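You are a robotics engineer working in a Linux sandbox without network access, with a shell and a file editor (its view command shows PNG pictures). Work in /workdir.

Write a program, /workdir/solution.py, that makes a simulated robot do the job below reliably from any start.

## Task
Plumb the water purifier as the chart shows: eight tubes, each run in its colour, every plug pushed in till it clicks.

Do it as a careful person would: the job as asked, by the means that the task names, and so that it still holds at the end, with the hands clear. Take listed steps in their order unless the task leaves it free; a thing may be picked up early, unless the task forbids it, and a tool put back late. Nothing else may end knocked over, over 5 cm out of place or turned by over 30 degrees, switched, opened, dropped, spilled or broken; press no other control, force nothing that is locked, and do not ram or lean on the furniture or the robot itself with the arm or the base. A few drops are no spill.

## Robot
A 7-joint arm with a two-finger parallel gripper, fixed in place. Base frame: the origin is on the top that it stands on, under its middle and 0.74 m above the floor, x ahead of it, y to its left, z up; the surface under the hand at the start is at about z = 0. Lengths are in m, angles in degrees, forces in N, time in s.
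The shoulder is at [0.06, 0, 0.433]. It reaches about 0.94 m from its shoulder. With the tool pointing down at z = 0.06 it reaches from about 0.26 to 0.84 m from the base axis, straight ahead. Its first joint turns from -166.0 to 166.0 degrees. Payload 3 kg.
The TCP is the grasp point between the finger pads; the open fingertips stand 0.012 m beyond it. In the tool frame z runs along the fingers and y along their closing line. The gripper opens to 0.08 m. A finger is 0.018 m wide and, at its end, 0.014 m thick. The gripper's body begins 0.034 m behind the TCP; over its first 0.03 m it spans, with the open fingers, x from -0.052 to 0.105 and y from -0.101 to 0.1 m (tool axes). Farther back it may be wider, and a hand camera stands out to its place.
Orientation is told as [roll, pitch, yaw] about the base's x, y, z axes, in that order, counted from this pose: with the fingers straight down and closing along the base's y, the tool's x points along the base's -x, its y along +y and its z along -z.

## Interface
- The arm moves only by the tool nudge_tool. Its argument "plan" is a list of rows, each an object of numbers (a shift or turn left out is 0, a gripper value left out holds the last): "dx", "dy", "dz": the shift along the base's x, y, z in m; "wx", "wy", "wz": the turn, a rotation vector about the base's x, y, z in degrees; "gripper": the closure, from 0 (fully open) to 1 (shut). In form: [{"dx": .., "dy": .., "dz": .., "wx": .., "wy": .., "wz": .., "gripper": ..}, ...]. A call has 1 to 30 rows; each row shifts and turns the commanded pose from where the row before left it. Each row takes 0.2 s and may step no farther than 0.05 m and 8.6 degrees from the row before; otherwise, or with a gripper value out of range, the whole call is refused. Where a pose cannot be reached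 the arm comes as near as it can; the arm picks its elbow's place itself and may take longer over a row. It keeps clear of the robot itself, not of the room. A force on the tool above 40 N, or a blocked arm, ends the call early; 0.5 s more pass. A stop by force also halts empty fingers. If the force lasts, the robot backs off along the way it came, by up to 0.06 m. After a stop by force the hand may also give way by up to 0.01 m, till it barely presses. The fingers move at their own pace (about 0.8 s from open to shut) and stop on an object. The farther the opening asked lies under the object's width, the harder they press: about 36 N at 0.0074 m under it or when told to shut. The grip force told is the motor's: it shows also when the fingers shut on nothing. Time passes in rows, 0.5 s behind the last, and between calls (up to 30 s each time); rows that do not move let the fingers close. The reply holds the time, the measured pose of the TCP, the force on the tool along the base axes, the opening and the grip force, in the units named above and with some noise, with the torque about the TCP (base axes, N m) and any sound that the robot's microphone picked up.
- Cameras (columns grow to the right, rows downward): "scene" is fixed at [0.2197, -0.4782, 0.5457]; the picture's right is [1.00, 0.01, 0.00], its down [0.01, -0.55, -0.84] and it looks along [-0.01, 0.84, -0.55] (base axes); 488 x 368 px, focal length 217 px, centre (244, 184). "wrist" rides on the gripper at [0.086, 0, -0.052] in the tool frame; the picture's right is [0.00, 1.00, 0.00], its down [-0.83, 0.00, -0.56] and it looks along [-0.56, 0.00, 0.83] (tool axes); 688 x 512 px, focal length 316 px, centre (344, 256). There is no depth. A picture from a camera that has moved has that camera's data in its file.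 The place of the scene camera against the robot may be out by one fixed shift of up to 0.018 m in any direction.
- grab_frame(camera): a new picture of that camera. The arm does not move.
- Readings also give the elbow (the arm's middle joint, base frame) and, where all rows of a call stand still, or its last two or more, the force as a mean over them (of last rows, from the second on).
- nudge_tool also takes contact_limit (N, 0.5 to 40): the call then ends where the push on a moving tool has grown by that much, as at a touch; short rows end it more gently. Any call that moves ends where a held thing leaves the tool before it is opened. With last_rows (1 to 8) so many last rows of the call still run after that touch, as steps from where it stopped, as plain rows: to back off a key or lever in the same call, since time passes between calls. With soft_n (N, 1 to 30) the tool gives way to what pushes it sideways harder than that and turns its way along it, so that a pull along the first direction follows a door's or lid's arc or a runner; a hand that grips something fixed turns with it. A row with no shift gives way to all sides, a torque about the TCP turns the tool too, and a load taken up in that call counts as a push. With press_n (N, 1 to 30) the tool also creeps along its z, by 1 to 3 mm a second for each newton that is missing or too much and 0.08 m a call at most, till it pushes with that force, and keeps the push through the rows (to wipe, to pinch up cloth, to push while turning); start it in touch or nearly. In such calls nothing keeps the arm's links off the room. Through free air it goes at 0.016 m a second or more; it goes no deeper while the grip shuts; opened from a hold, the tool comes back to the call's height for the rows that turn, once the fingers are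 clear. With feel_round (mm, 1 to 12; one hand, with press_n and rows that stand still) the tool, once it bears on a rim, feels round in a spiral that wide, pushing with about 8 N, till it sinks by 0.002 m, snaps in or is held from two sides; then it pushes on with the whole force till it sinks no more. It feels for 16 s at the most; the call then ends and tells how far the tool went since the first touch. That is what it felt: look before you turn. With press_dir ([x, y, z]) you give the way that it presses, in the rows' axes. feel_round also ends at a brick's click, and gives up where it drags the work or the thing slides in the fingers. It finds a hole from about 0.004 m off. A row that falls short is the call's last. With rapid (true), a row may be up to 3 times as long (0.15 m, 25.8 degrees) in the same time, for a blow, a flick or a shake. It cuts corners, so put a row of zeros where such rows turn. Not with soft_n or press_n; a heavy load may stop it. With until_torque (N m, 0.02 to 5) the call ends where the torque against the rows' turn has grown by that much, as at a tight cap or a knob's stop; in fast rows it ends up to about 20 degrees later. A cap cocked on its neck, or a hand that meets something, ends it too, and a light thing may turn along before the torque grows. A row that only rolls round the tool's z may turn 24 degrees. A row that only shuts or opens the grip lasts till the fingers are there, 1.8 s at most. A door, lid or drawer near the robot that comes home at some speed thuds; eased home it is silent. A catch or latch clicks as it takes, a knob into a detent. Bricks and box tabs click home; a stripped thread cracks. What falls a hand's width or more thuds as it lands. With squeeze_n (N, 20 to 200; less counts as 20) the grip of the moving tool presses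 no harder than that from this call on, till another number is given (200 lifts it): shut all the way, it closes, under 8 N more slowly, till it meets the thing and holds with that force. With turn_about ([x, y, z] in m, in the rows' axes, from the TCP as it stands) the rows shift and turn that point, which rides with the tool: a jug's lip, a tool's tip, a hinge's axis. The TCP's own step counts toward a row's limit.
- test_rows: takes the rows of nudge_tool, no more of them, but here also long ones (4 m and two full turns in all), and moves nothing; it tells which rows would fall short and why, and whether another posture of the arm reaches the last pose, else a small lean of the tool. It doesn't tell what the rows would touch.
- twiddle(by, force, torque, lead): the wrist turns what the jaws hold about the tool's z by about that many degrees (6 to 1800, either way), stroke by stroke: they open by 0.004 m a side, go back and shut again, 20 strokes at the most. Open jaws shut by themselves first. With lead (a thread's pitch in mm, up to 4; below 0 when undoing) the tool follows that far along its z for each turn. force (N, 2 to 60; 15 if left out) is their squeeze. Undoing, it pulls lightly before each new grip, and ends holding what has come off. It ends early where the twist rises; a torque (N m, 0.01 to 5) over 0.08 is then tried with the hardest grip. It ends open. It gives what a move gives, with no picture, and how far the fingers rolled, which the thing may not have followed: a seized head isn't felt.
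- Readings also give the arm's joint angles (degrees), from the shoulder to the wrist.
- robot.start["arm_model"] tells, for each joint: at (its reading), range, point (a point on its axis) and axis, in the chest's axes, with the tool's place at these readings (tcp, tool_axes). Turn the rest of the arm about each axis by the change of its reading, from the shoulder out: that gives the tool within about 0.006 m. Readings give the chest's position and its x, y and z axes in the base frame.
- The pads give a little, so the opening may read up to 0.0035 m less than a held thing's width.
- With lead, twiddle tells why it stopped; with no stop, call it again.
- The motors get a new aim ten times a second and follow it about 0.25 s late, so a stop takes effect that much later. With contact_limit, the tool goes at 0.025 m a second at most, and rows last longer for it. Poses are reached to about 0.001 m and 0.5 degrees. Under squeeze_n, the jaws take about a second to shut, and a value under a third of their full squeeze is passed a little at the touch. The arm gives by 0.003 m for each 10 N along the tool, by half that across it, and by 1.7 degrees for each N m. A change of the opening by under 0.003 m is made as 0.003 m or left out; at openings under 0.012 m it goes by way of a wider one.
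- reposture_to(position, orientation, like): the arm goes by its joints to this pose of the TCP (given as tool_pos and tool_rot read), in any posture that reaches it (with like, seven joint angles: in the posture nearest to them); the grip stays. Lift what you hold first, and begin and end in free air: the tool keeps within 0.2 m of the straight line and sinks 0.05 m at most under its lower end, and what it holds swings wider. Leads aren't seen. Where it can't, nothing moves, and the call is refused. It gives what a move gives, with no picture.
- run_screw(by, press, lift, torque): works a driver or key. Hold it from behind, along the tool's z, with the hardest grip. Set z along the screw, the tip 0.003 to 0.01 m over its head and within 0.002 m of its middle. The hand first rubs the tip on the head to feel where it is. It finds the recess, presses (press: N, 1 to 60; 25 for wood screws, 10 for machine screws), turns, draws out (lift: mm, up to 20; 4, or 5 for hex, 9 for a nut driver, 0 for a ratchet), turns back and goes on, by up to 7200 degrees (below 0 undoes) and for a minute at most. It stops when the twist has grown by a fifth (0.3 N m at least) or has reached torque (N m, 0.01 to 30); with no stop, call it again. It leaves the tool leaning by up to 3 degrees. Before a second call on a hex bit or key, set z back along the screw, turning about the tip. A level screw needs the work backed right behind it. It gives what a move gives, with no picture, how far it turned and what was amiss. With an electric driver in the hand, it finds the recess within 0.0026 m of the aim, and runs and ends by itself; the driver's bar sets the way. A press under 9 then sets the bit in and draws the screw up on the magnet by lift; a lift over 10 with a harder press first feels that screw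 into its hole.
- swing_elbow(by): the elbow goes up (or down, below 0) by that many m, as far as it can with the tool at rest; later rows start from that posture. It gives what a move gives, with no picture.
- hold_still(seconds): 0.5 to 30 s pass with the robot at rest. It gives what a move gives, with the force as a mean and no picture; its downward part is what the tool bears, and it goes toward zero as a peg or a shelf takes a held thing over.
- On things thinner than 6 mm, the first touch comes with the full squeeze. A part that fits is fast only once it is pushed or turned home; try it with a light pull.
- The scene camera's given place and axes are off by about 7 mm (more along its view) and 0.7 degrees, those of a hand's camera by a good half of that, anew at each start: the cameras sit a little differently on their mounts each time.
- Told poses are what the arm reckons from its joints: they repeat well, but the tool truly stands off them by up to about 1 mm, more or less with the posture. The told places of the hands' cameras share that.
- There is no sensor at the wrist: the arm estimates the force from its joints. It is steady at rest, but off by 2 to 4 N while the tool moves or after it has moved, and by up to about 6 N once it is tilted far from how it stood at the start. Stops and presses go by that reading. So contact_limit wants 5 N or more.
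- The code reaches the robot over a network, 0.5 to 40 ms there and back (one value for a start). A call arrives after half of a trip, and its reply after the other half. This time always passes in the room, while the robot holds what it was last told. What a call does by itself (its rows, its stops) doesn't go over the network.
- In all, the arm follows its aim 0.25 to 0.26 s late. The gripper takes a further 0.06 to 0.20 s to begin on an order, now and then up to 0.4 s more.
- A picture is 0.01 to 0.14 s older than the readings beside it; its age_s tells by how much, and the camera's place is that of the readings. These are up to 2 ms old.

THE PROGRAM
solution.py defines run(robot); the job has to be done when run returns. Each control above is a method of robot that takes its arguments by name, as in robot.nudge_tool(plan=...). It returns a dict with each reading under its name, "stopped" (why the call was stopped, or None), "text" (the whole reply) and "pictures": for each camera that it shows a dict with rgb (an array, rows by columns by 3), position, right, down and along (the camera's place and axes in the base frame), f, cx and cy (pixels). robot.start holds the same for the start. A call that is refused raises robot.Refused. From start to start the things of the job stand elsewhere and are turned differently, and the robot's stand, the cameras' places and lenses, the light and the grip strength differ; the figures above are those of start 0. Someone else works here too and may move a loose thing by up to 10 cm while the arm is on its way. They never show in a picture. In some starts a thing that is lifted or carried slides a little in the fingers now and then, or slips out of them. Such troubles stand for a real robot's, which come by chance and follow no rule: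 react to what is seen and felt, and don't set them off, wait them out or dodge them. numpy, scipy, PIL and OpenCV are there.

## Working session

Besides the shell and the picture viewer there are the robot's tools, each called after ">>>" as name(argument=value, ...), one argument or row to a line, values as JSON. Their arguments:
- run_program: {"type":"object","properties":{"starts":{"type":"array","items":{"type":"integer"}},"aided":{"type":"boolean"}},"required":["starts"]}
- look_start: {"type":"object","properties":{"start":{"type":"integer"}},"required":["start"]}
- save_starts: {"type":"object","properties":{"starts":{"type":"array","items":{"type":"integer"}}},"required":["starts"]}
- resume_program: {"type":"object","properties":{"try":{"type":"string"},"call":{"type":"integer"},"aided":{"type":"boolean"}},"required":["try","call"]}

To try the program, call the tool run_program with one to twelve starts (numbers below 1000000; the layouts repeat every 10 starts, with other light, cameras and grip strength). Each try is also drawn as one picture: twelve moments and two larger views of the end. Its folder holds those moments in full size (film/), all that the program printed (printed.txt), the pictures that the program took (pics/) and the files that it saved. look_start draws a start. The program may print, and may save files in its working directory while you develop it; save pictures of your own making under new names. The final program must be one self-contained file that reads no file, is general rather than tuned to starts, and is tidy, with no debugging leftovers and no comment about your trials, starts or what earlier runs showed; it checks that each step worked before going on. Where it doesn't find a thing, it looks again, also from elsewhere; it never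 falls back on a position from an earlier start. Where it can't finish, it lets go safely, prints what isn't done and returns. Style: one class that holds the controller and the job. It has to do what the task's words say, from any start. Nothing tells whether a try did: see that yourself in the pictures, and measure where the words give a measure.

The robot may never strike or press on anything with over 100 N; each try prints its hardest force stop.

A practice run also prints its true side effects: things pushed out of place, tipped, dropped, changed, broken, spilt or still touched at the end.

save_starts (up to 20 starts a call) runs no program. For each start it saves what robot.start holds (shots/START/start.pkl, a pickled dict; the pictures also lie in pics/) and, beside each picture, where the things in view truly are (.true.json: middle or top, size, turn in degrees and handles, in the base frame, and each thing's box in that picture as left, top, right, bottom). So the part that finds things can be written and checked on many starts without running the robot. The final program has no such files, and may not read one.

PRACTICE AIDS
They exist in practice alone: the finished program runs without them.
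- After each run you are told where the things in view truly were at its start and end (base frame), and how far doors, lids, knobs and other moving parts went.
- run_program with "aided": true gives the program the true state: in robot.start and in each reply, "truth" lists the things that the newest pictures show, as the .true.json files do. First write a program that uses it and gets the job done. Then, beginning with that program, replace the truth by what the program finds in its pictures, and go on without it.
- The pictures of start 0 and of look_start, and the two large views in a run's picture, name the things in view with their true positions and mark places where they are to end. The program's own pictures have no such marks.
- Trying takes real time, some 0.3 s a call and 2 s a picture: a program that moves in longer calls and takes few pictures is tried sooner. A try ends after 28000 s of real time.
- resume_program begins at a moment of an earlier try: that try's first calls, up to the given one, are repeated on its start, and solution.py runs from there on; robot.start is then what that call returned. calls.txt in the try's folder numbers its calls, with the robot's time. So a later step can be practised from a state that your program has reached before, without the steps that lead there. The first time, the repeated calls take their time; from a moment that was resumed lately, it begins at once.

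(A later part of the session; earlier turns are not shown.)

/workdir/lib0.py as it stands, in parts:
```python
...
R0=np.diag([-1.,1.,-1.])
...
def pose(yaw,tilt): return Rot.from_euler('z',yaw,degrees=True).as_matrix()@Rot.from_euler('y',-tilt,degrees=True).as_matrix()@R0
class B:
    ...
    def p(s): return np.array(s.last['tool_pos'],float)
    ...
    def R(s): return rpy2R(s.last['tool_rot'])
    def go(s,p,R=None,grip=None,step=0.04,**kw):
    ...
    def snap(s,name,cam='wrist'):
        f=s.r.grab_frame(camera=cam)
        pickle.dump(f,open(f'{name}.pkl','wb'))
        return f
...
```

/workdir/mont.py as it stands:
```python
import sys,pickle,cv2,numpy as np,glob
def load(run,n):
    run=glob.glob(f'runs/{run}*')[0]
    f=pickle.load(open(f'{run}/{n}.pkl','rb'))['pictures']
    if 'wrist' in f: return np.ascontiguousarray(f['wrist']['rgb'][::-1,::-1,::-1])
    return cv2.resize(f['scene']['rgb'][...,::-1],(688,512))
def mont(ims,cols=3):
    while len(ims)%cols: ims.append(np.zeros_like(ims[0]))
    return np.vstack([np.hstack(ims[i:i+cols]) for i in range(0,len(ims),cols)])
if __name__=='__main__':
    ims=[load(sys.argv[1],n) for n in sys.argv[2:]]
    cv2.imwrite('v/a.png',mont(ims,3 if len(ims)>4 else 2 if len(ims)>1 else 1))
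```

View /workdir/v/a.png

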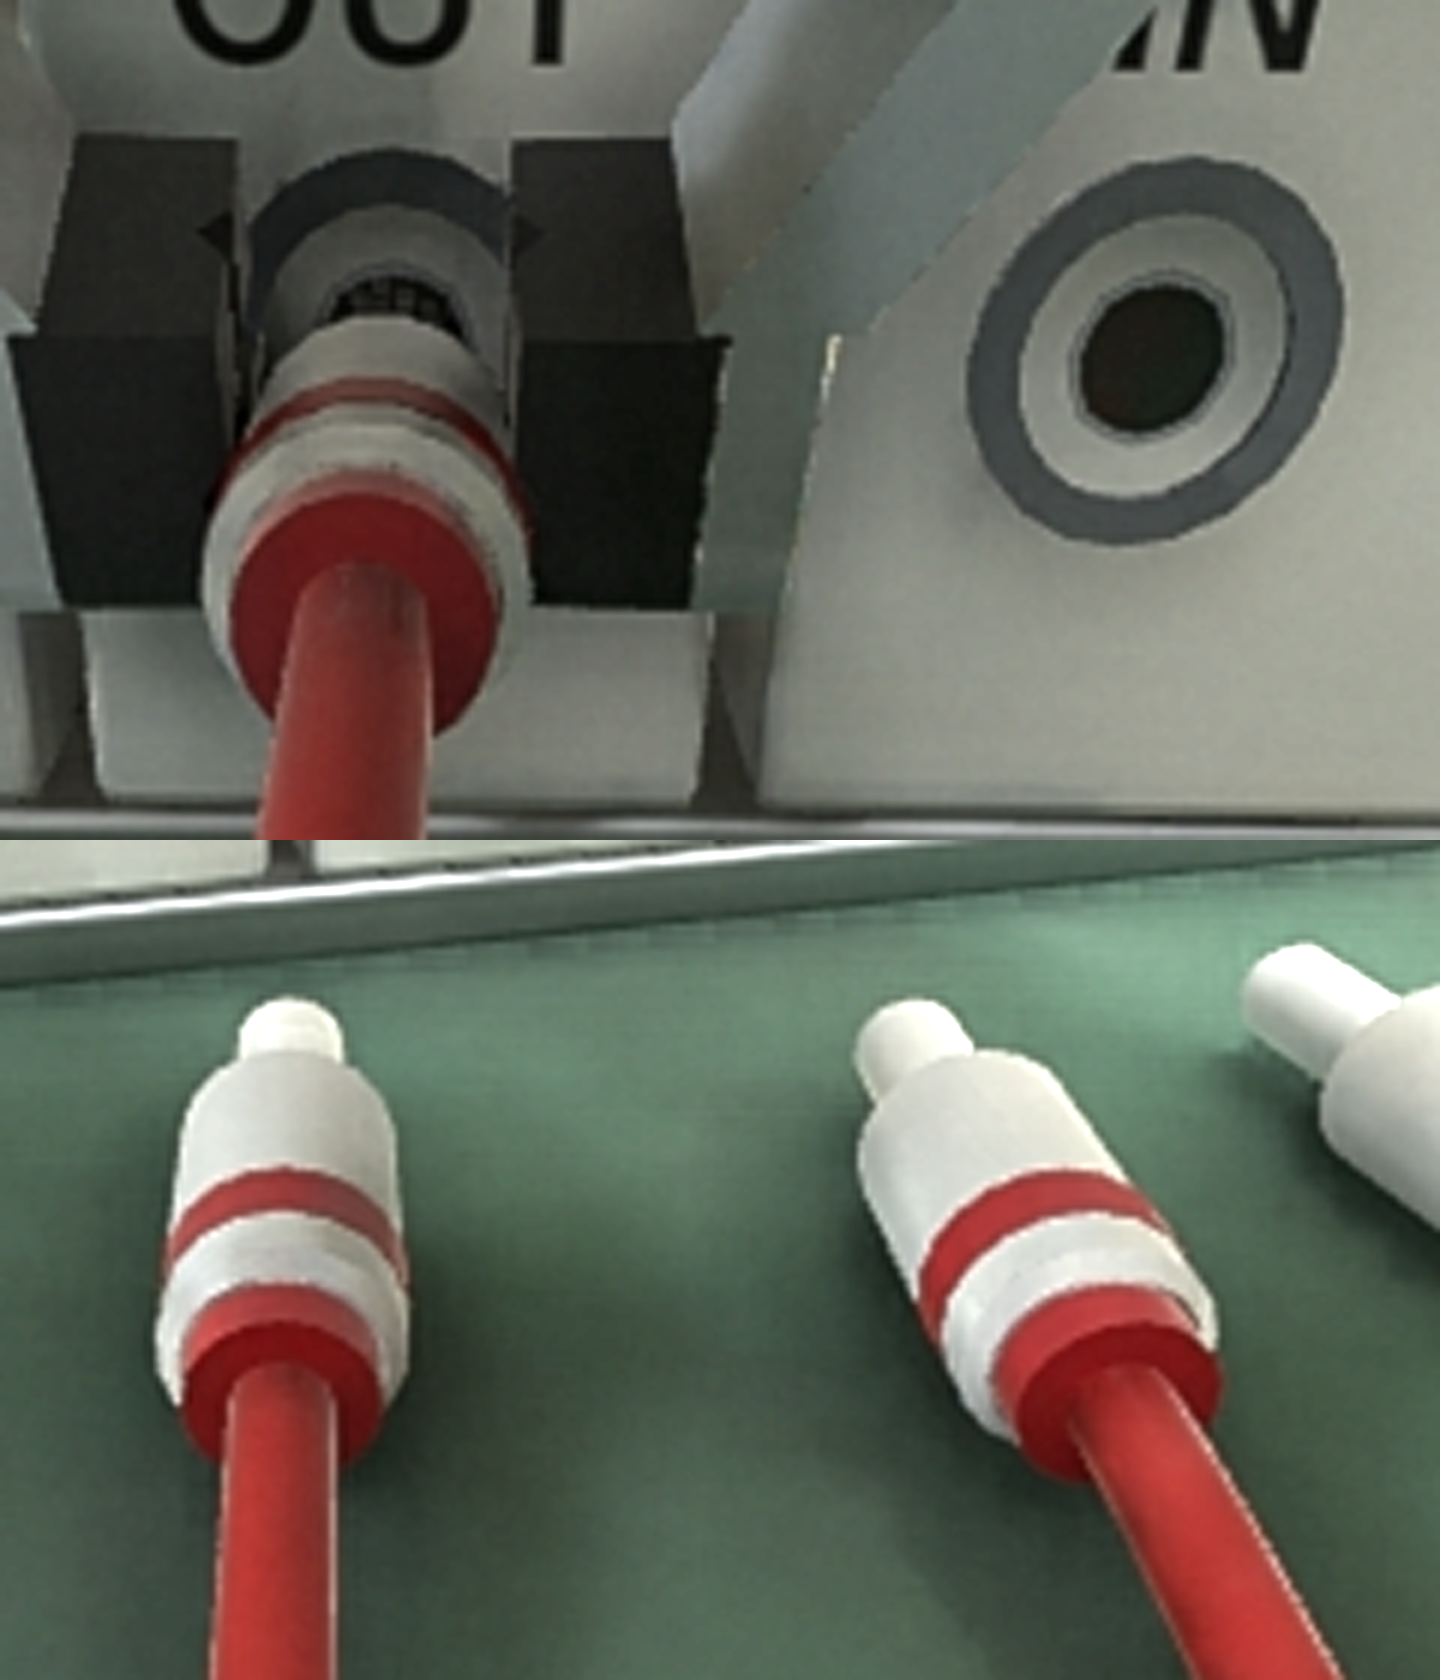

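```bash
cd /workdir; cat > ports.py <<'EOF'
import numpy as np, cv2, pickle, glob
from scipy.spatial.transform import Rotation as Rot
from scipy.optimize import least_squares
from scipy.ndimage import map_coordinates
UP=np.array([0,0,1.])
CAM_T=np.array([0.086,0,-0.052])
def unit(v): return v/np.linalg.norm(v)
class View:
    def __init__(s,pic):
        s.rgb=pic['rgb']; s.f=pic['f']; s.c=np.array([pic['cx'],pic['cy']])-0.5
        s.p0=np.array(pic['position'],float)
        s.R0=Rot.from_matrix(np.c_[pic['right'],pic['down'],pic['along']]).as_matrix()
        s.gray=cv2.cvtColor(s.rgb,cv2.COLOR_RGB2GRAY).astype(np.float32)
        s.cal(np.zeros(6))
    def cal(s,x):
        s.R=s.R0@Rot.from_rotvec(x[:3]).as_matrix(); s.p=s.p0+s.R0@x[3:6]; return s
    def proj(s,P):
        q=(np.asarray(P)-s.p)@s.R
        return q[...,:2]/np.maximum(q[...,2:],1e-3)*s.f+s.c
    def rays(s,uv):
        uv=np.asarray(uv,float); return np.concatenate([(uv-s.c)/s.f,np.ones(uv.shape[:-1]+(1,))],-1)@s.R.T
    def on_z(s,uv,z):
        d=s.rays(uv); return s.p+d*((z-s.p[2])/np.minimum(d[...,2:],-1e-3))
    def sample(s,img,uv):
        return map_coordinates(img,[uv[...,1],uv[...,0]],order=1,cval=np.nan)
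def ring_edge(v,P,side,R=0.0102,reach=0.002):
    a=np.arange(40)*2*np.pi/40
    e=np.cos(a)[:,None]*side+np.sin(a)[:,None]*UP
    r=R+np.linspace(-reach,reach,33)
    for it in range(3):
        g=v.sample(v.gray,v.proj(P+r[None,:,None]*e[:,None]))
        d=np.gradient(cv2.GaussianBlur(np.log(g+10),(0,0),sigmaX=2,sigmaY=1e-3),axis=1)
        ok=np.isfinite(d).all(1); d=np.nan_to_num(d)
        k=d.argmax(1); ok&=(k>0)&(k<32)
        k=np.clip(k,1,31); i=np.arange(40)
        y0,y1,y2=d[i,k-1],d[i,k],d[i,k+1]
        rr=r[k]+(r[1]-r[0])*0.5*(y0-y2)/np.minimum(y0-2*y1+y2,-1e-9)
        if ok.sum()<20: return None
        A=np.c_[np.cos(a),np.sin(a),np.ones(40)]; w=ok*1.
        for _ in range(6):
            x=np.linalg.lstsq(A*w[:,None],rr*w,rcond=None)[0]
            res=rr-A@x; w=ok/(1+(res/0.0003)**2)
        P=P+x[0]*side+x[1]*UP
    n=(ok&(np.abs(res)<0.0004)).sum()
    return P,x[2],n
def port_xyz(m,i):
    side=np.array([np.sin(m[3]),-np.cos(m[3]),0])
    return m[:3]+np.multiply.outer((np.asarray(i)-7.5)*(m[4] if len(m)>4 else 0.048),side),side
if __name__=='__main__':
    np.set_printoptions(precision=4,suppress=True,linewidth=200)
    fs=sorted(glob.glob('runs/003*/[bc]?.pkl'))+sorted(glob.glob('runs/005*/p?.pkl'))+['runs/003_start9/a0.pkl','runs/006_start9/p1.pkl']
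    V=[View(pickle.load(open(f,'rb'))['pictures']['wrist']) for f in fs]
    m=np.array([0.402,0.474-7.5*0.048,0.0377,0,0.048]); x=np.zeros(6)
    for rnd in range(3):
        obs=[]
        for j,v in enumerate(V):
            v.cal(x)
            for i in range(16):
                P,side=port_xyz(m,i)
                uv=v.proj(P)
                if not(10<uv[0]<678 and 10<uv[1]<502): continue
                o=ring_edge(v,P,side)
                if o and o[2]>=32: obs.append((j,i,v.proj(o[0]),o[1],o[2]))
        def res(z):
            for v in V: v.cal(z[:6])
            return np.concatenate([V[j].proj(port_xyz(z[6:],i)[0])-uv for j,i,uv,_,_ in obs])
        s=least_squares(res,np.r_[x,m],loss='soft_l1',f_scale=0.5,x_scale=0.001)
        x,m=s.x[:6],s.x[6:]
        print(len(obs),np.degrees(x[:3]),x[3:]*1000,m,np.sqrt((s.fun**2).mean()),np.median([o[3] for o in obs]))
    r=s.fun.reshape(-1,2)
    for j,f in enumerate(fs):
        k=[n for n,o in enumerate(obs) if o[0]==j]
        print(f,[obs[n][1] for n in k],np.round(r[k].T,1).tolist())
    print(port_xyz(m,2)[0])
    v=V[-1]; 
EOF
python3 ports.py
```

```text
73 [-0.3115 -0.2023 -0.0659] [-3.3973 -5.5986 -0.3744] [ 0.399   0.1095  0.0336 -0.0007  0.048 ] 0.30739861942609986 0.011579571670619104
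83 [-0.3256 -0.2007 -0.0666] [-3.5427 -5.1147 -0.6922] [ 0.3991  0.1094  0.0342 -0.0008  0.048 ] 0.31451419498019717 0.011607430784311682
83 [-0.3307 -0.1995 -0.0652] [-3.6445 -5.0918 -0.6786] [ 0.3991  0.1093  0.0342 -0.0008  0.048 ] 0.3148990691485117 0.011614517356598119
runs/003_start9/b0.pkl [0, 1, 2, 3] [[-0.6, -0.5, -0.3, -0.3], [-0.2, -0.1, 0.0, 0.1]]
runs/003_start9/b1.pkl [0, 1, 2, 3, 4, 5, 6] [[0.5, 0.2, 0.2, 0.1, 0.1, 0.1, 0.1], [0.3, 0.3, 0.3, 0.3, 0.4, 0.3, 0.3]]
runs/003_start9/b2.pkl [3, 4, 5, 6, 7, 8, 9, 10] [[0.3, -0.0, -0.0, 0.2, 0.2, 0.2, 0.3, 0.2], [-0.0, -0.1, -0.1, -0.1, -0.2, -0.2, -0.2, -0.4]]
runs/003_start9/b3.pkl [6, 7, 8, 9, 10, 11, 12, 13] [[0.4, -0.0, 0.0, -0.0, -0.1, 0.1, 0.1, 0.0], [-0.1, 0.1, 0.2, 0.2, 0.2, 0.2, 0.3, 0.2]]
runs/003_start9/b4.pkl [10, 11, 12, 13, 14, 15] [[-0.2, -0.3, -0.3, -0.3, -0.2, -0.2], [-0.1, -0.1, -0.0, 0.0, 0.1, 0.1]]
runs/003_start9/c0.pkl [7, 8, 9, 10, 11, 12, 13] [[-0.1, -0.1, 0.0, 0.1, 0.2, 0.2, 0.1], [-0.6, -0.4, -0.4, -0.3, -0.3, -0.3, -0.2]]
runs/003_start9/c1.pkl [1, 2, 3, 4, 5, 6] [[-0.9, -0.8, -0.6, -0.4, -0.4, -0.5], [-1.0, -0.9, -0.8, -0.6, -0.6, -0.3]]
runs/003_start9/c2.pkl [0, 1, 2, 3] [[-0.6, -0.3, -0.0, -0.1], [-0.5, -0.3, -0.0, 0.2]]
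runs/005_start9/p0.pkl [1, 2, 3, 4, 5, 6, 7, 8, 9, 10] [[0.5, 0.5, 0.3, 0.2, 0.0, 0.0, 0.0, -0.1, -0.3, -0.3], [0.2, 0.2, 0.0, 0.1, 0.0, -0.1, -0.1, -0.0, 0.0, 0.1]]
runs/005_start9/p1.pkl [2, 3, 6, 7, 8] [[-0.1, -0.0, 0.5, 0.4, 0.3], [-0.3, -0.3, -0.3, -0.4, -0.4]]
runs/005_start9/p2.pkl [8] [[-0.2], [-0.1]]
runs/005_start9/p3.pkl [7] [[0.0], [0.3]]
runs/005_start9/p4.pkl [2, 3, 6, 7] [[0.0, -0.1, 0.1, 0.2], [0.5, 0.5, 0.2, 0.2]]
runs/005_start9/p5.pkl [0, 3, 4] [[0.1, 0.2, -0.2], [0.1, 0.6, 0.7]]
runs/005_start9/p6.pkl [0, 3, 4] [[-0.1, 0.3, 0.1], [0.0, 0.1, 0.1]]
runs/003_start9/a0.pkl [0, 1] [[-0.2, -0.3], [0.6, 0.5]]
runs/006_start9/p1.pkl [0, 1, 3, 4] [[0.1, -0.0, 0.5, 0.2], [0.2, 0.3, 0.5, 0.3]]
[0.3993 0.3732 0.0342]
```

```bash
cd /workdir; cat lib0.py > solution.py; cat >> solution.py <<'EOF'
def run(robot):
    b=B(robot)
    def N(rows,tag='',**k):
        b.last=robot.nudge_tool(plan=rows,**k); r=b.last
        extra=[l for l in r['text'].split('\n') if not l.startswith(('chest','elbow','joint','t:','tool_','force','wrist_t','grip_w','finger_f','mean f'))]
        print(tag,np.round(np.array(r['tool_pos'])*1000,1),r['tool_rot'],r['force'],r['grip_width'],extra); return r
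    def fine(p):
        for i in range(6):
            d=np.array(p)-b.p
            if np.abs(d).max()<0.0003: break
            d*=0.7 if np.abs(d).max()<0.002 else 1
            N([dict(dx=d[0],dy=d[1],dz=d[2])],'  fine')
    for dz in (-0.0025,0.0025,-0.0015,0.0015):
        fine([0.363,0.3735,0.042+dz])
        print('try',dz)
        r=N([{'dx':0.002}]*4,'probe',contact_limit=7)
        N([{'dx':-(b.p[0]-0.363)}],'back')
    fine([0.363,0.3735,0.042])
    for i in range(16):
        r=N([{'dx':0.002}],'dx2')
        if r['stopped'] or abs(r['force'][0])>30: break
    b.snap('p1'); b.snap('s1','scene')
EOF
```

```text
(no output)
```

>>> resume_program(
  try="005_start9",
  call=16,
)

```text
start 9: the program ran to its end; ended at 50 s after 48 calls; force stops 0; side effects: ro red tube a is still touched; picture: runs/007_start9/film.png
truly, at the start (base frame, m): red tube middle [0.227, 0.272, 0.004]; stem plug middle [0.349, 0.267, 0.008], turned -104.0 degrees; stem plug middle [0.338, 0.22, 0.008], turned -104.0 degrees; yellow tube middle [0.235, 0.516, 0.004]; stem plug middle [0.357, 0.526, 0.008], turned -97.0 degrees; stem plug middle [0.352, 0.478, 0.008], turned -97.0 degrees; yellow tube middle [0.218, 0.162, 0.004]; stem plug middle [0.339, 0.18, 0.008], turned -93.0 degrees; stem plug middle [0.337, 0.132, 0.008], turned -93.0 degrees; yellow tube middle [0.233, -0.023, 0.004]; stem plug middle [0.355, -0.019, 0.008], turned -100.0 degrees; stem plug middle [0.347, -0.066, 0.008], turned -100.0 degrees; black tube middle [0.23, 0.072, 0.004]; stem plug middle [0.352, 0.09, 0.008], turned -93.0 degrees; stem plug middle [0.349, 0.042, 0.008], turned -93.0 degrees; blue tube middle [0.229, 0.398, 0.004]
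truly, at the end (base frame, m): red tube middle [0.247, 0.334, 0.011]; stem plug middle [0.378, 0.374, 0.032], turned -89.0 degrees; stem plug middle [0.352, 0.478, 0.008], turned -97.0 degrees; yellow tube middle [0.218, 0.162, 0.004]; yellow tube middle [0.233, -0.023, 0.004]; stem plug middle [0.355, -0.019, 0.008], turned -100.0 degrees; stem plug middle [0.347, -0.066, 0.008], turned -100.0 degrees; black tube middle [0.23, 0.072, 0.004]; blue tube middle [0.229, 0.398, 0.004]; stem plug middle [0.349, 0.427, 0.008], turned -88.0 degrees; stem plug middle [0.35, 0.379, 0.008], turned -88.0 degrees; blue tube middle [0.132, -0.183, 0.004]; stem plug middle [0.254, -0.182, 0.008], turned -101.0 degrees; stem plug middle [0.245, -0.229, 0.008], turned -100.0 degrees; blue tube middle [0.218, -0.147, 0.004]; stem plug middle [0.317, -0.121, 0.008], turned -59.0 degrees
22.0, 0.3] [0.1, 0.3, 0.9] 0.0137 []
  fine [362.1 373.8  41.1] [0.1, -22.0, 0.3] [-0.5, 0.3, 1.4] 0.0137 []
  fine [363.4 373.4  40.1] [0.1, -22.0, 0.3] [-0.6, 0.3, 0.8] 0.0137 []
  fine [363.4 373.5  40.2] [0.1, -22.0, 0.3] [-0.6, 0.3, 0.8] 0.0137 []
  fine [362.2 373.7  41.3] [0.1, -22.0, 0.3] [-1.0, 1.2, 1.1] 0.0137 []
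  fine [363.2 373.6  40. ] [0.1, -22.0, 0.3] [-1.1, 1.2, 1.4] 0.0137 []
  fine [363.2 372.6  41.1] [0.1, -22.0, 0.3] [-0.5, 0.4, 1.5] 0.0137 []
try -0.0015
probe [367.2 372.8  40.4] [0.1, -21.9, 0.3] [-1.0, -0.9, 1.0] 0.0137 ["stopped in row 4: the force on the tool changed by as much as was asked; the commanded pose now lies on the row's line, as far along as the tool got"]
back [362.6 372.5  40.5] [0.1, -22.0, 0.3] [-0.3, -0.3, 0.8] 0.0137 []
  fine [363.  374.2  43.9] [0.1, -21.9, 0.3] [-1.1, 0.4, 0.7] 0.0137 []
  fine [363.1 374.2  43.8] [0.1, -22.0, 0.3] [-1.0, 0.4, 0.8] 0.0137 []
  fine [362.8 373.1  43.7] [0.1, -22.0, 0.3] [-0.1, 1.0, 1.1] 0.0137 []
  fine [362.8 373.2  43.7] [0.1, -22.0, 0.3] [-0.1, 1.0, 1.2] 0.0137 []
  fine [363.2 373.5  43.1] [0.1, -22.0, 0.3] [0.1, 1.8, 0.8] 0.0137 []
  fine [363.2 373.4  43.1] [0.1, -22.0, 0.3] [0.1, 1.8, 0.7] 0.0137 []
try 0.0015
probe [367.1 373.7  42.6] [0.1, -22.0, 0.3] [-0.4, 1.3, 1.4] 0.0137 ["stopped in row 4: the force on the tool changed by as much as was asked; the commanded pose now lies on the row's line, as far along as the tool got"]
back [363.5 372.8  43.2] [0.1, -22.0, 0.3] [-0.2, 1.4, 1.0] 0.0137 []
  fine [362.7 374.3  43.3] [0.1, -22.0, 0.3] [0.0, 1.2, 1.0] 0.0137 []
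  fine [362.3 373.4  41.6] [0.1, -22.0, 0.3] [-0.2, 1.6, 1.0] 0.0137 []
  fine [363.3 373.3  42.5] [0.1, -21.9, 0.3] [-0.1, 1.7, 1.5] 0.0137 []
  fine [363.1 373.4  41.8] [0.1, -22.0, 0.3] [-0.1, 1.5, 1.5] 0.0137 []
dx2 [365.  373.3  41.8] [0.1, -21.9, 0.3] [-0.1, 1.2, 1.3] 0.0137 []
dx2 [367.3 373.9  41.6] [0.1, -21.9, 0.3] [0.0, 0.8, 0.9] 0.0137 []
dx2 [367.3 373.8  41.6] [0.1, -21.9, 0.4] [-5.4, 0.6, 1.7] 0.0137 []
dx2 [367.3 373.8  41.7] [0.1, -21.7, 0.5] [-10.6, 0.5, 2.0] 0.0137 []
dx2 [367.4 373.8  41.6] [-0.1, -21.6, 0.4] [-15.9, -1.0, 2.5] 0.0138 []
dx2 [368.  373.9  41. ] [-0.1, -21.5, 0.6] [-20.8, -2.3, 3.0] 0.0137 []
dx2 [368.5 373.9  40.9] [-0.1, -21.3, 0.7] [-20.8, -0.8, -0.8] 0.0137 []
dx2 [369.1 373.6  40.5] [0.0, -21.3, 0.7] [-24.7, 0.0, 0.0] 0.0137 []
dx2 [370.1 373.9  40. ] [-0.3, -21.2, 0.8] [-29.1, -2.3, 1.2] 0.0136 []
dx2 [370.3 373.8  40. ] [-0.2, -21.0, 1.0] [-32.6, -0.9, 0.1] 0.0137 []
```

```bash
cd /workdir; cat $(ls -d runs/* | tail -1)/printed.txt
```

```text
  fine [363.6 373.1  39.9] [0.1, -22.0, 0.3] [0.4, 1.3, 1.6] 0.0137 []
  fine [363.7 373.1  39.7] [0.1, -22.0, 0.3] [0.4, 1.3, 1.6] 0.0137 []
  fine [362.5 373.3  39.8] [0.1, -22.0, 0.3] [-0.3, 1.4, 1.0] 0.0137 []
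  fine [362.5 373.3  39.8] [0.1, -22.0, 0.3] [-0.3, 1.4, 1.0] 0.0137 []
  fine [363.4 374.2  39.1] [0.1, -22.0, 0.3] [-0.2, 0.5, 1.4] 0.0137 []
  fine [363.3 373.2  39.1] [0.1, -22.0, 0.3] [0.3, 0.9, 1.4] 0.0137 []
try -0.0025
probe [367.1 372.7  39.1] [0.1, -22.0, 0.3] [-0.4, 0.6, 0.9] 0.0137 ["stopped in row 4: the force on the tool changed by as much as was asked; the commanded pose now lies on the row's line, as far along as the tool got"]
back [363.3 373.2  39.1] [0.1, -22.0, 0.3] [-0.1, -1.0, 1.1] 0.0137 []
  fine [362.2 373.7  45.2] [0.1, -22.0, 0.3] [-0.6, 0.4, 1.3] 0.0137 []
  fine [363.4 373.4  44. ] [0.1, -22.0, 0.3] [-0.8, 0.9, 1.4] 0.0137 []
  fine [363.3 373.6  45. ] [0.1, -22.0, 0.3] [-1.2, 0.8, 1.1] 0.0137 []
  fine [363.3 373.7  45. ] [0.1, -22.0, 0.3] [-1.2, 0.8, 1.0] 0.0137 []
  fine [362.4 373.5  43.8] [0.1, -22.0, 0.3] [-0.3, 0.9, 0.4] 0.0137 []
  fine [363.3 373.5  44.9] [0.1, -21.9, 0.3] [-0.4, 1.7, 0.8] 0.0137 []
try 0.0025
probe [367.4 373.   44.3] [0.1, -22.0, 0.3] [-0.6, 0.4, 0.3] 0.0137 ["stopped in row 4: the force on the tool changed by as much as was asked; the commanded pose now lies on the row's line, as far along as the tool got"]
back [363.2 373.6  44.3] [0.1, -22.0, 0.3] [0.1, 0.3, 0.9] 0.0137 []
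  fine [362.1 373.8  41.1] [0.1, -22.0, 0.3] [-0.5, 0.3, 1.4] 0.0137 []
  fine [363.4 373.4  40.1] [0.1, -22.0, 0.3] [-0.6, 0.3, 0.8] 0.0137 []
  fine [363.4 373.5  40.2] [0.1, -22.0, 0.3] [-0.6, 0.3, 0.8] 0.0137 []
  fine [362.2 373.7  41.3] [0.1, -22.0, 0.3] [-1.0, 1.2, 1.1] 0.0137 []
  fine [363.2 373.6  40. ] [0.1, -22.0, 0.3] [-1.1, 1.2, 1.4] 0.0137 []
  fine [363.2 372.6  41.1] [0.1, -22.0, 0.3] [-0.5, 0.4, 1.5] 0.0137 []
try -0.0015
probe [367.2 372.8  40.4] [0.1, -21.9, 0.3] [-1.0, -0.9, 1.0] 0.0137 ["stopped in row 4: the force on the tool changed by as much as was asked; the commanded pose now lies on the row's line, as far along as the tool got"]
back [362.6 372.5  40.5] [0.1, -22.0, 0.3] [-0.3, -0.3, 0.8] 0.0137 []
  fine [363.  374.2  43.9] [0.1, -21.9, 0.3] [-1.1, 0.4, 0.7] 0.0137 []
  fine [363.1 374.2  43.8] [0.1, -22.0, 0.3] [-1.0, 0.4, 0.8] 0.0137 []
  fine [362.8 373.1  43.7] [0.1, -22.0, 0.3] [-0.1, 1.0, 1.1] 0.0137 []
  fine [362.8 373.2  43.7] [0.1, -22.0, 0.3] [-0.1, 1.0, 1.2] 0.0137 []
  fine [363.2 373.5  43.1] [0.1, -22.0, 0.3] [0.1, 1.8, 0.8] 0.0137 []
  fine [363.2 373.4  43.1] [0.1, -22.0, 0.3] [0.1, 1.8, 0.7] 0.0137 []
try 0.0015
probe [367.1 373.7  42.6] [0.1, -22.0, 0.3] [-0.4, 1.3, 1.4] 0.0137 ["stopped in row 4: the force on the tool changed by as much as was asked; the commanded pose now lies on the row's line, as far along as the tool got"]
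back [363.5 372.8  43.2] [0.1, -22.0, 0.3] [-0.2, 1.4, 1.0] 0.0137 []
  fine [362.7 374.3  43.3] [0.1, -22.0, 0.3] [0.0, 1.2, 1.0] 0.0137 []
  fine [362.3 373.4  41.6] [0.1, -22.0, 0.3] [-0.2, 1.6, 1.0] 0.0137 []
  fine [363.3 373.3  42.5] [0.1, -21.9, 0.3] [-0.1, 1.7, 1.5] 0.0137 []
  fine [363.1 373.4  41.8] [0.1, -22.0, 0.3] [-0.1, 1.5, 1.5] 0.0137 []
dx2 [365.  373.3  41.8] [0.1, -21.9, 0.3] [-0.1, 1.2, 1.3] 0.0137 []
dx2 [367.3 373.9  41.6] [0.1, -21.9, 0.3] [0.0, 0.8, 0.9] 0.0137 []
dx2 [367.3 373.8  41.6] [0.1, -21.9, 0.4] [-5.4, 0.6, 1.7] 0.0137 []
dx2 [367.3 373.8  41.7] [0.1, -21.7, 0.5] [-10.6, 0.5, 2.0] 0.0137 []
dx2 [367.4 373.8  41.6] [-0.1, -21.6, 0.4] [-15.9, -1.0, 2.5] 0.0138 []
dx2 [368.  373.9  41. ] [-0.1, -21.5, 0.6] [-20.8, -2.3, 3.0] 0.0137 []
dx2 [368.5 373.9  40.9] [-0.1, -21.3, 0.7] [-20.8, -0.8, -0.8] 0.0137 []
dx2 [369.1 373.6  40.5] [0.0, -21.3, 0.7] [-24.7, 0.0, 0.0] 0.0137 []
dx2 [370.1 373.9  40. ] [-0.3, -21.2, 0.8] [-29.1, -2.3, 1.2] 0.0136 []
dx2 [370.3 373.8  40. ] [-0.2, -21.0, 1.0] [-32.6, -0.9, 0.1] 0.0137 []
```

```bash
cd /workdir; cat >> lib0.py <<'EOF'
class C(B):
    def N(s,rows,tag='',**k):
        s.last=s.r.nudge_tool(plan=rows,**k); return s.show(tag)
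    def show(s,tag=''):
        r=s.last
        extra=[l for l in r['text'].split('\n') if not l.startswith(('chest','elbow','joint','t:','tool_','force','wrist_t','grip_w','finger_f','mean f'))]
        print(tag,r['t'],np.round(np.array(r['tool_pos'])*1000,1),r['tool_rot'],r['force'],r['grip_width'],extra); return r
    def fine(s,p,n=4):
        for i in range(n):
            d=np.array(p)-s.p
            if np.abs(d).max()<0.0004: break
            d*=0.7 if np.abs(d).max()<0.002 else 1
            s.N([dict(dx=d[0],dy=d[1],dz=d[2])],'  fine')
EOF
cat lib0.py > solution.py; cat >> solution.py <<'EOF'
def run(robot):
    b=C(robot)
    b.fine([0.365,0.3737,0.043])
    b.snap('p0')
    r=b.N([{}]*5,'feel',press_n=20,feel_round=4,press_dir=[1,0,0]); print(r.keys())
    b.snap('p1'); b.snap('s1','scene')
EOF
```

```text
(no output)
```

>>> resume_program(
  try="005_start9",
  call=16,
)

```text
start 9: the program ran to its end; ended at 31 s after 6 calls; force stops 0; side effects: ro red tube a is still touched; picture: runs/008_start9/film.png
truly, at the start (base frame, m): red tube middle [0.227, 0.272, 0.004]; stem plug middle [0.349, 0.267, 0.008], turned -104.0 degrees; stem plug middle [0.338, 0.22, 0.008], turned -104.0 degrees; yellow tube middle [0.235, 0.516, 0.004]; stem plug middle [0.357, 0.526, 0.008], turned -97.0 degrees; stem plug middle [0.352, 0.478, 0.008], turned -97.0 degrees; yellow tube middle [0.218, 0.162, 0.004]; stem plug middle [0.339, 0.18, 0.008], turned -93.0 degrees; stem plug middle [0.337, 0.132, 0.008], turned -93.0 degrees; yellow tube middle [0.233, -0.023, 0.004]; stem plug middle [0.355, -0.019, 0.008], turned -100.0 degrees; stem plug middle [0.347, -0.066, 0.008], turned -100.0 degrees; black tube middle [0.23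, 0.072, 0.004]; stem plug middle [0.352, 0.09, 0.008], turned -93.0 degrees; stem plug middle [0.349, 0.042, 0.008], turned -93.0 degrees; blue tube middle [0.229, 0.398, 0.004]
truly, at the end (base frame, m): red tube middle [0.249, 0.336, 0.017]; stem plug middle [0.378, 0.375, 0.032], turned -89.0 degrees; stem plug middle [0.352, 0.478, 0.008], turned -97.0 degrees; yellow tube middle [0.218, 0.162, 0.004]; yellow tube middle [0.233, -0.023, 0.004]; stem plug middle [0.355, -0.019, 0.008], turned -100.0 degrees; stem plug middle [0.347, -0.066, 0.008], turned -100.0 degrees; black tube middle [0.23, 0.072, 0.004]; blue tube middle [0.229, 0.398, 0.004]; stem plug middle [0.349, 0.427, 0.008], turned -88.0 degrees; stem plug middle [0.35, 0.379, 0.008], turned -88.0 degrees; blue tube middle [0.132, -0.183, 0.004]; stem plug middle [0.254, -0.182, 0.008], turned -101.0 degrees; stem plug middle [0.245, -0.229, 0.008], turned -100.0 degrees; blue tube middle [0.218, -0.147, 0.004]; stem plug middle [0.317, -0.121, 0.008], turned -59.0 degrees
  fine 13.2 [365.1 373.2  43.6] [0.1, -21.9, -0.2] [0.0, 1.0, 1.5] 0.0137 []
  fine 14.0 [365.  373.4  42.6] [0.1, -22.0, 0.3] [0.4, 1.1, 1.6] 0.0137 []
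feel 31.1 [368.7 374.7  43.8] [-0.5, -21.5, 0.8] [-8.9, -0.1, 2.2] 0.0137 ['the tool went since the first touch: [0.0014, 0.0009, 0.0011]']
dict_keys(['stopped', 'text', 't', 'tool_pos', 'tool_rot', 'force', 'mean force', 'wrist_torque', 'grip_width', 'finger_force', 'joint angles', 'elbow', "joints allow a turn about the tool's z of", 'the tool went since the first touch', 'chest position', 'chest axes', 'pictures'])
```

```bash
cd /workdir; python3 mont.py 008 p0 p1
```

```text
(no output)
```

View /workdir/v/a.png

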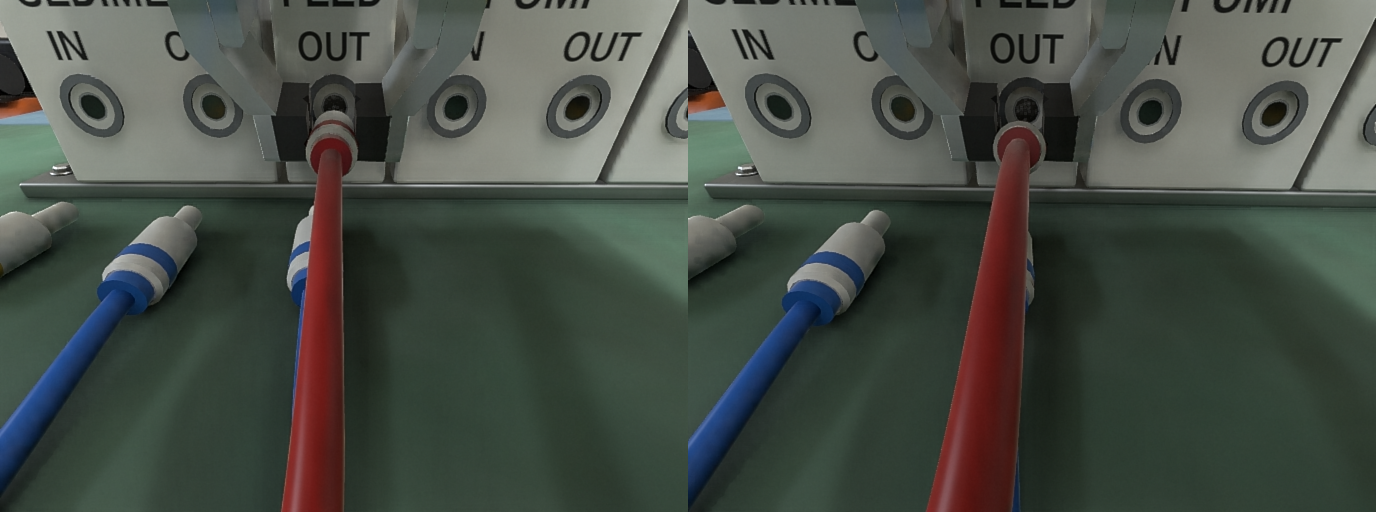

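```bash
cd /workdir; cat lib0.py > solution.py; cat >> solution.py <<'EOF'
def run(robot):
    b=C(robot)
    port=np.array([0.40,0.35,0.035])
    k=0
    for yaw,tilt,dist in [(0,0,0.2),(35,0,0.2),(35,20,0.17),(35,35,0.2),(0,35,0.2),(0,20,0.15),(-30,20,0.17),(-30,-5,0.2),(0,-20,0.24)]:
        R=pose(yaw,tilt); look=R@np.array([-0.56,0,0.83]); dn=R@np.array([-0.83,0,-0.56])
        d=look-dn*(0.0 if tilt<30 else 0.3); d/=np.linalg.norm(d)
        cam=port-d*dist*1.15
        p=cam-R@np.array([0.086,0,-0.052])
        p[2]=max(p[2],0.08); 
        if p[2]<0.2: p[0]=min(p[0],0.33)
        b.go(p,R); b.show(f'{yaw} {tilt}'); print(b.last['joint angles']); b.snap(f'k{k}'); k+=1
    for c in ([0.349,0.267],[0.35,0.403],[0.35,0.066]):
        R=pose(0,-34); cam=np.array([c[0]-0.005,c[1],0.16]); p=cam-R@np.array([0.086,0,-0.052])
        p[0]=0.33
        R=pose(0,-15); p=np.array([0.33,c[1],0.075])
        b.go(p+[0,0,0.05],R);b.go(p,R); b.show(); b.snap(f'm{k}'); k+=1
EOF
```

```text
(no output)
```

>>> run_program(
  starts=[9],
  aided=true,
)

```text
start 9: the program ran to its end; ended at 20 s after 27 calls; force stops 0; side effects: none; picture: runs/009_start9/film.png
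truly, at the start (base frame, m): red tube middle [0.227, 0.272, 0.004]; stem plug middle [0.349, 0.267, 0.008], turned -104.0 degrees; stem plug middle [0.338, 0.22, 0.008], turned -104.0 degrees; yellow tube middle [0.235, 0.516, 0.004]; stem plug middle [0.357, 0.526, 0.008], turned -97.0 degrees; stem plug middle [0.352, 0.478, 0.008], turned -97.0 degrees; yellow tube middle [0.218, 0.162, 0.004]; stem plug middle [0.339, 0.18, 0.008], turned -93.0 degrees; stem plug middle [0.337, 0.132, 0.008], turned -93.0 degrees; yellow tube middle [0.233, -0.023, 0.004]; stem plug middle [0.355, -0.019, 0.008], turned -100.0 degrees; stem plug middle [0.347, -0.066, 0.008], turned -100.0 degrees; black tube middle [0.23, 0.072, 0.004]; stem plug middle [0.352, 0.09, 0.008], turned -93.0 degrees; stem plug middle [0.349, 0.042, 0.008], turned -93.0 degrees; blue tube middle [0.229, 0.398, 0.004]
truly, at the end (base frame, m): red tube middle [0.227, 0.272, 0.004]; stem plug middle [0.338, 0.22, 0.008], turned -104.0 degrees; yellow tube middle [0.218, 0.162, 0.004]; stem plug middle [0.339, 0.18, 0.008], turned -93.0 degrees; stem plug middle [0.337, 0.132, 0.008], turned -93.0 degrees; yellow tube middle [0.233, -0.023, 0.004]; stem plug middle [0.355, -0.019, 0.008], turned -100.0 degrees; stem plug middle [0.347, -0.066, 0.008], turned -100.0 degrees; black tube middle [0.23, 0.072, 0.004]; stem plug middle [0.352, 0.09, 0.008], turned -93.0 degrees; stem plug middle [0.349, 0.042, 0.008], turned -93.0 degrees; blue tube middle [0.229, 0.398, 0.004]; blue tube middle [0.132, -0.183, 0.004]; stem plug middle [0.254, -0.182, 0.008], turned -101.0 degrees; stem plug middle [0.245, -0.229, 0.008], turned -100.0 degrees; blue tube middle [0.218, -0.147, 0.004]
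0 0 1.5 [329.9 349.7 173.4] [-0.1, 0.0, 0.1] [0.7, -0.6, 1.9] 0.08 []
[47.4, 14.0, 4.3, 147.9, -3.5, 18.3, 54.7]
35 0 3.1 [330.1 326.5 173.9] [0.0, 0.0, 35.1] [1.1, 0.1, 1.0] 0.08 []
[38.5, 12.3, 10.4, 151.2, -7.5, 16.9, 20.8]
35 20 4.3 [330.4 315.7 131.5] [0.5, -19.8, 34.5] [0.1, 1.6, 1.5] 0.08 []
[77.0, 27.2, -27.3, 158.5, -15.3, -22.9, 35.0]
35 35 5.3 [329.8 308.8 159.8] [-0.1, -28.1, 35.0] [0.6, 0.2, 1.6] 0.08 ['out of reach, approached as far as the arm can: row 2 (row 2: joint 6 at its end (1 is at the shoulder); short by 0.022 m and 7.0 degrees)']
[81.5, 25.2, -27.5, 163.8, -0.4, -32.5, 24.3]
0 35 6.8 [319.6 344.5 180. ] [-0.2, -34.4, 4.0] [0.5, 1.1, 0.4] 0.08 ["out of reach, approached as far as the arm can: row 5 (row 5: the arm would meet the robot's body; short by 0.005 m and 4.0 degrees)"]
[128.6, 37.8, -48.8, 153.8, 54.3, -8.3, 29.4]
0 20 7.8 [330.2 350.6 116.8] [-0.2, -20.1, -0.1] [0.0, 0.6, 1.2] 0.08 []
[100.5, 35.4, -29.6, 146.2, 49.1, -3.9, 27.4]
-30 20 9.2 [329.7 379.7 130.5] [-0.2, -20.0, -29.9] [-0.5, 0.1, 1.2] 0.08 []
[124.2, 47.7, -52.9, 138.1, 48.0, 23.8, 63.3]
-30 -5 10.6 [329.8 365.2 177.1] [0.3, 5.0, -29.9] [0.7, -0.2, -0.1] 0.08 []
[111.4, 26.6, -52.8, 141.4, 53.2, 33.1, 43.5]
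0 -20 12.2 [396.4 350.2 224.6] [0.2, 20.2, 0.5] [2.0, -0.3, 0.9] 0.08 []
[92.2, 25.8, -50.8, 126.9, 39.0, 59.8, 14.0]
 14.6 [329.3 267.2  74.3] [-0.3, 15.1, 0.4] [0.0, 0.6, 0.4] 0.08 []
 16.9 [330.1 403.3  74.6] [0.2, 15.0, -0.1] [1.8, -0.2, 1.0] 0.08 []
 20.3 [330.4  66.5  74.4] [0.0, 15.1, 0.1] [1.2, 0.2, 0.8] 0.08 []
```

```bash
cd /workdir; sed -i "s#^    fs=.*#    fs=sorted(glob.glob('runs/009*/[km]*.pkl'))+sorted(glob.glob('runs/003*/[bc]?.pkl'))+sorted(glob.glob('runs/005*/p?.pkl'))+['runs/003_start9/a0.pkl','runs/006_start9/p1.pkl']#; s/R=0.0102/R=0.0116/" ports.py; python3 ports.py; python3 mont.py 009 k1 k3 k6 k8 m9 m10
```

```text
113 [-0.1872 -0.176  -0.1216] [-3.4762 -0.8368 -3.218 ] [ 0.3994  0.1096  0.0388 -0.0001  0.048 ] 0.3700590544761548 0.011646377670697079
124 [-0.192  -0.1604 -0.1189] [-3.6827 -0.5861 -3.3666] [ 0.3995  0.1094  0.0391 -0.0001  0.048 ] 0.37173815558129814 0.011645689576943632
126 [-0.1932 -0.1559 -0.1175] [-3.6996 -0.5994 -3.3616] [ 0.3995  0.1094  0.0391 -0.0001  0.048 ] 0.37183836527696984 0.011646423830997742
runs/009_start9/k0.pkl [0, 1, 2, 3, 4, 5] [[-0.3, -0.3, -0.2, -0.1, -0.0, -0.0], [0.0, 0.3, 0.2, 0.1, 0.2, 0.3]]
runs/009_start9/k1.pkl [2, 4, 5, 6] [[0.2, 0.4, 0.4, 0.6], [-0.2, -0.1, 0.1, 0.3]]
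runs/009_start9/k2.pkl [0, 1, 3, 4, 5] [[-0.3, -0.3, -0.2, -0.2, -0.4], [-0.2, -0.1, 0.1, 0.1, 0.0]]
runs/009_start9/k3.pkl [2, 3, 4, 5] [[0.0, -0.1, -0.1, -0.4], [0.2, 0.2, 0.4, 0.3]]
runs/009_start9/k4.pkl [0, 1, 2, 3, 4, 5, 6] [[-0.1, -0.2, -0.3, -0.4, -0.3, -0.4, -0.6], [0.3, 0.2, 0.1, 0.1, 0.1, -0.0, -0.0]]
runs/009_start9/k5.pkl [0, 1, 2, 3, 4, 5, 6] [[-0.2, -0.1, -0.1, -0.1, 0.0, 0.1, 0.2], [0.3, 0.5, 0.4, 0.6, 0.7, 0.7, 0.6]]
runs/009_start9/k6.pkl [0, 1, 2, 3, 4, 5] [[0.0, 0.0, -0.1, -0.1, -0.2, -0.2], [0.1, -0.1, -0.1, -0.1, -0.1, -0.2]]
runs/009_start9/k7.pkl [0, 1] [[0.1, 0.2], [0.4, 0.3]]
runs/009_start9/k8.pkl [] [[], []]
runs/009_start9/m10.pkl [0, 1, 2] [[-0.2, 0.2, 0.5], [0.2, 0.2, 0.2]]
runs/009_start9/m11.pkl [7, 8, 9] [[-0.8, -0.5, -0.3], [-0.0, -0.0, 0.2]]
runs/009_start9/m9.pkl [3, 4, 5] [[-0.5, -0.1, 0.2], [-0.4, -0.3, -0.2]]
runs/003_start9/b0.pkl [0, 1, 2, 3] [[-0.3, -0.4, -0.4, -0.6], [-0.7, -0.7, -0.6, -0.5]]
runs/003_start9/b1.pkl [1, 2, 3, 4, 5, 6] [[0.7, 0.5, 0.4, 0.3, 0.1, 0.0], [0.1, 0.0, 0.0, -0.0, -0.1, -0.1]]
runs/003_start9/b2.pkl [5, 6, 7, 8, 9, 10] [[0.2, 0.4, 0.3, 0.3, 0.2, 0.2], [-0.3, -0.4, -0.5, -0.5, -0.6, -0.7]]
runs/003_start9/b3.pkl [8, 9, 10, 11, 12, 13] [[-0.0, 0.1, 0.0, 0.1, 0.2, 0.4], [0.2, 0.1, 0.2, 0.1, 0.3, 0.1]]
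runs/003_start9/b4.pkl [10, 11, 12, 13, 14, 15] [[-0.5, -0.2, -0.2, -0.2, -0.3, -0.3], [-0.0, 0.1, 0.1, 0.1, 0.1, 0.1]]
runs/003_start9/c0.pkl [7, 8, 9, 10, 11, 12, 13] [[0.1, 0.2, 0.1, 0.0, -0.1, -0.1, -0.3], [-0.5, -0.5, -0.5, -0.5, -0.5, -0.5, -0.5]]
runs/003_start9/c1.pkl [1, 2, 3, 4, 5, 6] [[-0.3, -0.3, -0.3, -0.4, -0.8, -1.0], [-1.4, -1.2, -1.2, -1.0, -1.0, -0.8]]
runs/003_start9/c2.pkl [0, 1, 2, 3] [[-0.3, -0.2, -0.3, -0.5], [-1.0, -0.7, -0.6, -0.4]]
runs/005_start9/p0.pkl [2, 3, 4, 5, 6, 7] [[0.5, 0.4, 0.4, 0.2, 0.2, 0.2], [0.5, 0.3, 0.4, 0.3, 0.2, 0.0]]
runs/005_start9/p1.pkl [2, 3, 6, 7, 8] [[0.1, 0.1, 0.6, 0.5, 0.5], [-0.2, -0.1, -0.1, -0.2, -0.2]]
runs/005_start9/p2.pkl [7, 8] [[0.0, -0.1], [-0.2, -0.1]]
runs/005_start9/p3.pkl [7, 8] [[0.3, 0.2], [0.1, 0.4]]
runs/005_start9/p4.pkl [2, 3, 6, 7, 8] [[0.2, 0.1, 0.2, 0.4, 0.4], [0.6, 0.6, 0.4, 0.3, 0.3]]
runs/005_start9/p5.pkl [0, 3, 4] [[0.3, 0.2, -0.1], [0.3, 0.6, 0.6]]
runs/005_start9/p6.pkl [0, 1, 3, 4] [[-0.0, -0.4, 0.4, 0.3], [0.1, 0.3, 0.0, -0.1]]
runs/003_start9/a0.pkl [] [[], []]
runs/006_start9/p1.pkl [0, 1, 3, 4] [[0.3, 0.3, 0.5, 0.4], [0.1, 0.2, 0.3, 0.0]]
[0.3995 0.3734 0.0391]
```

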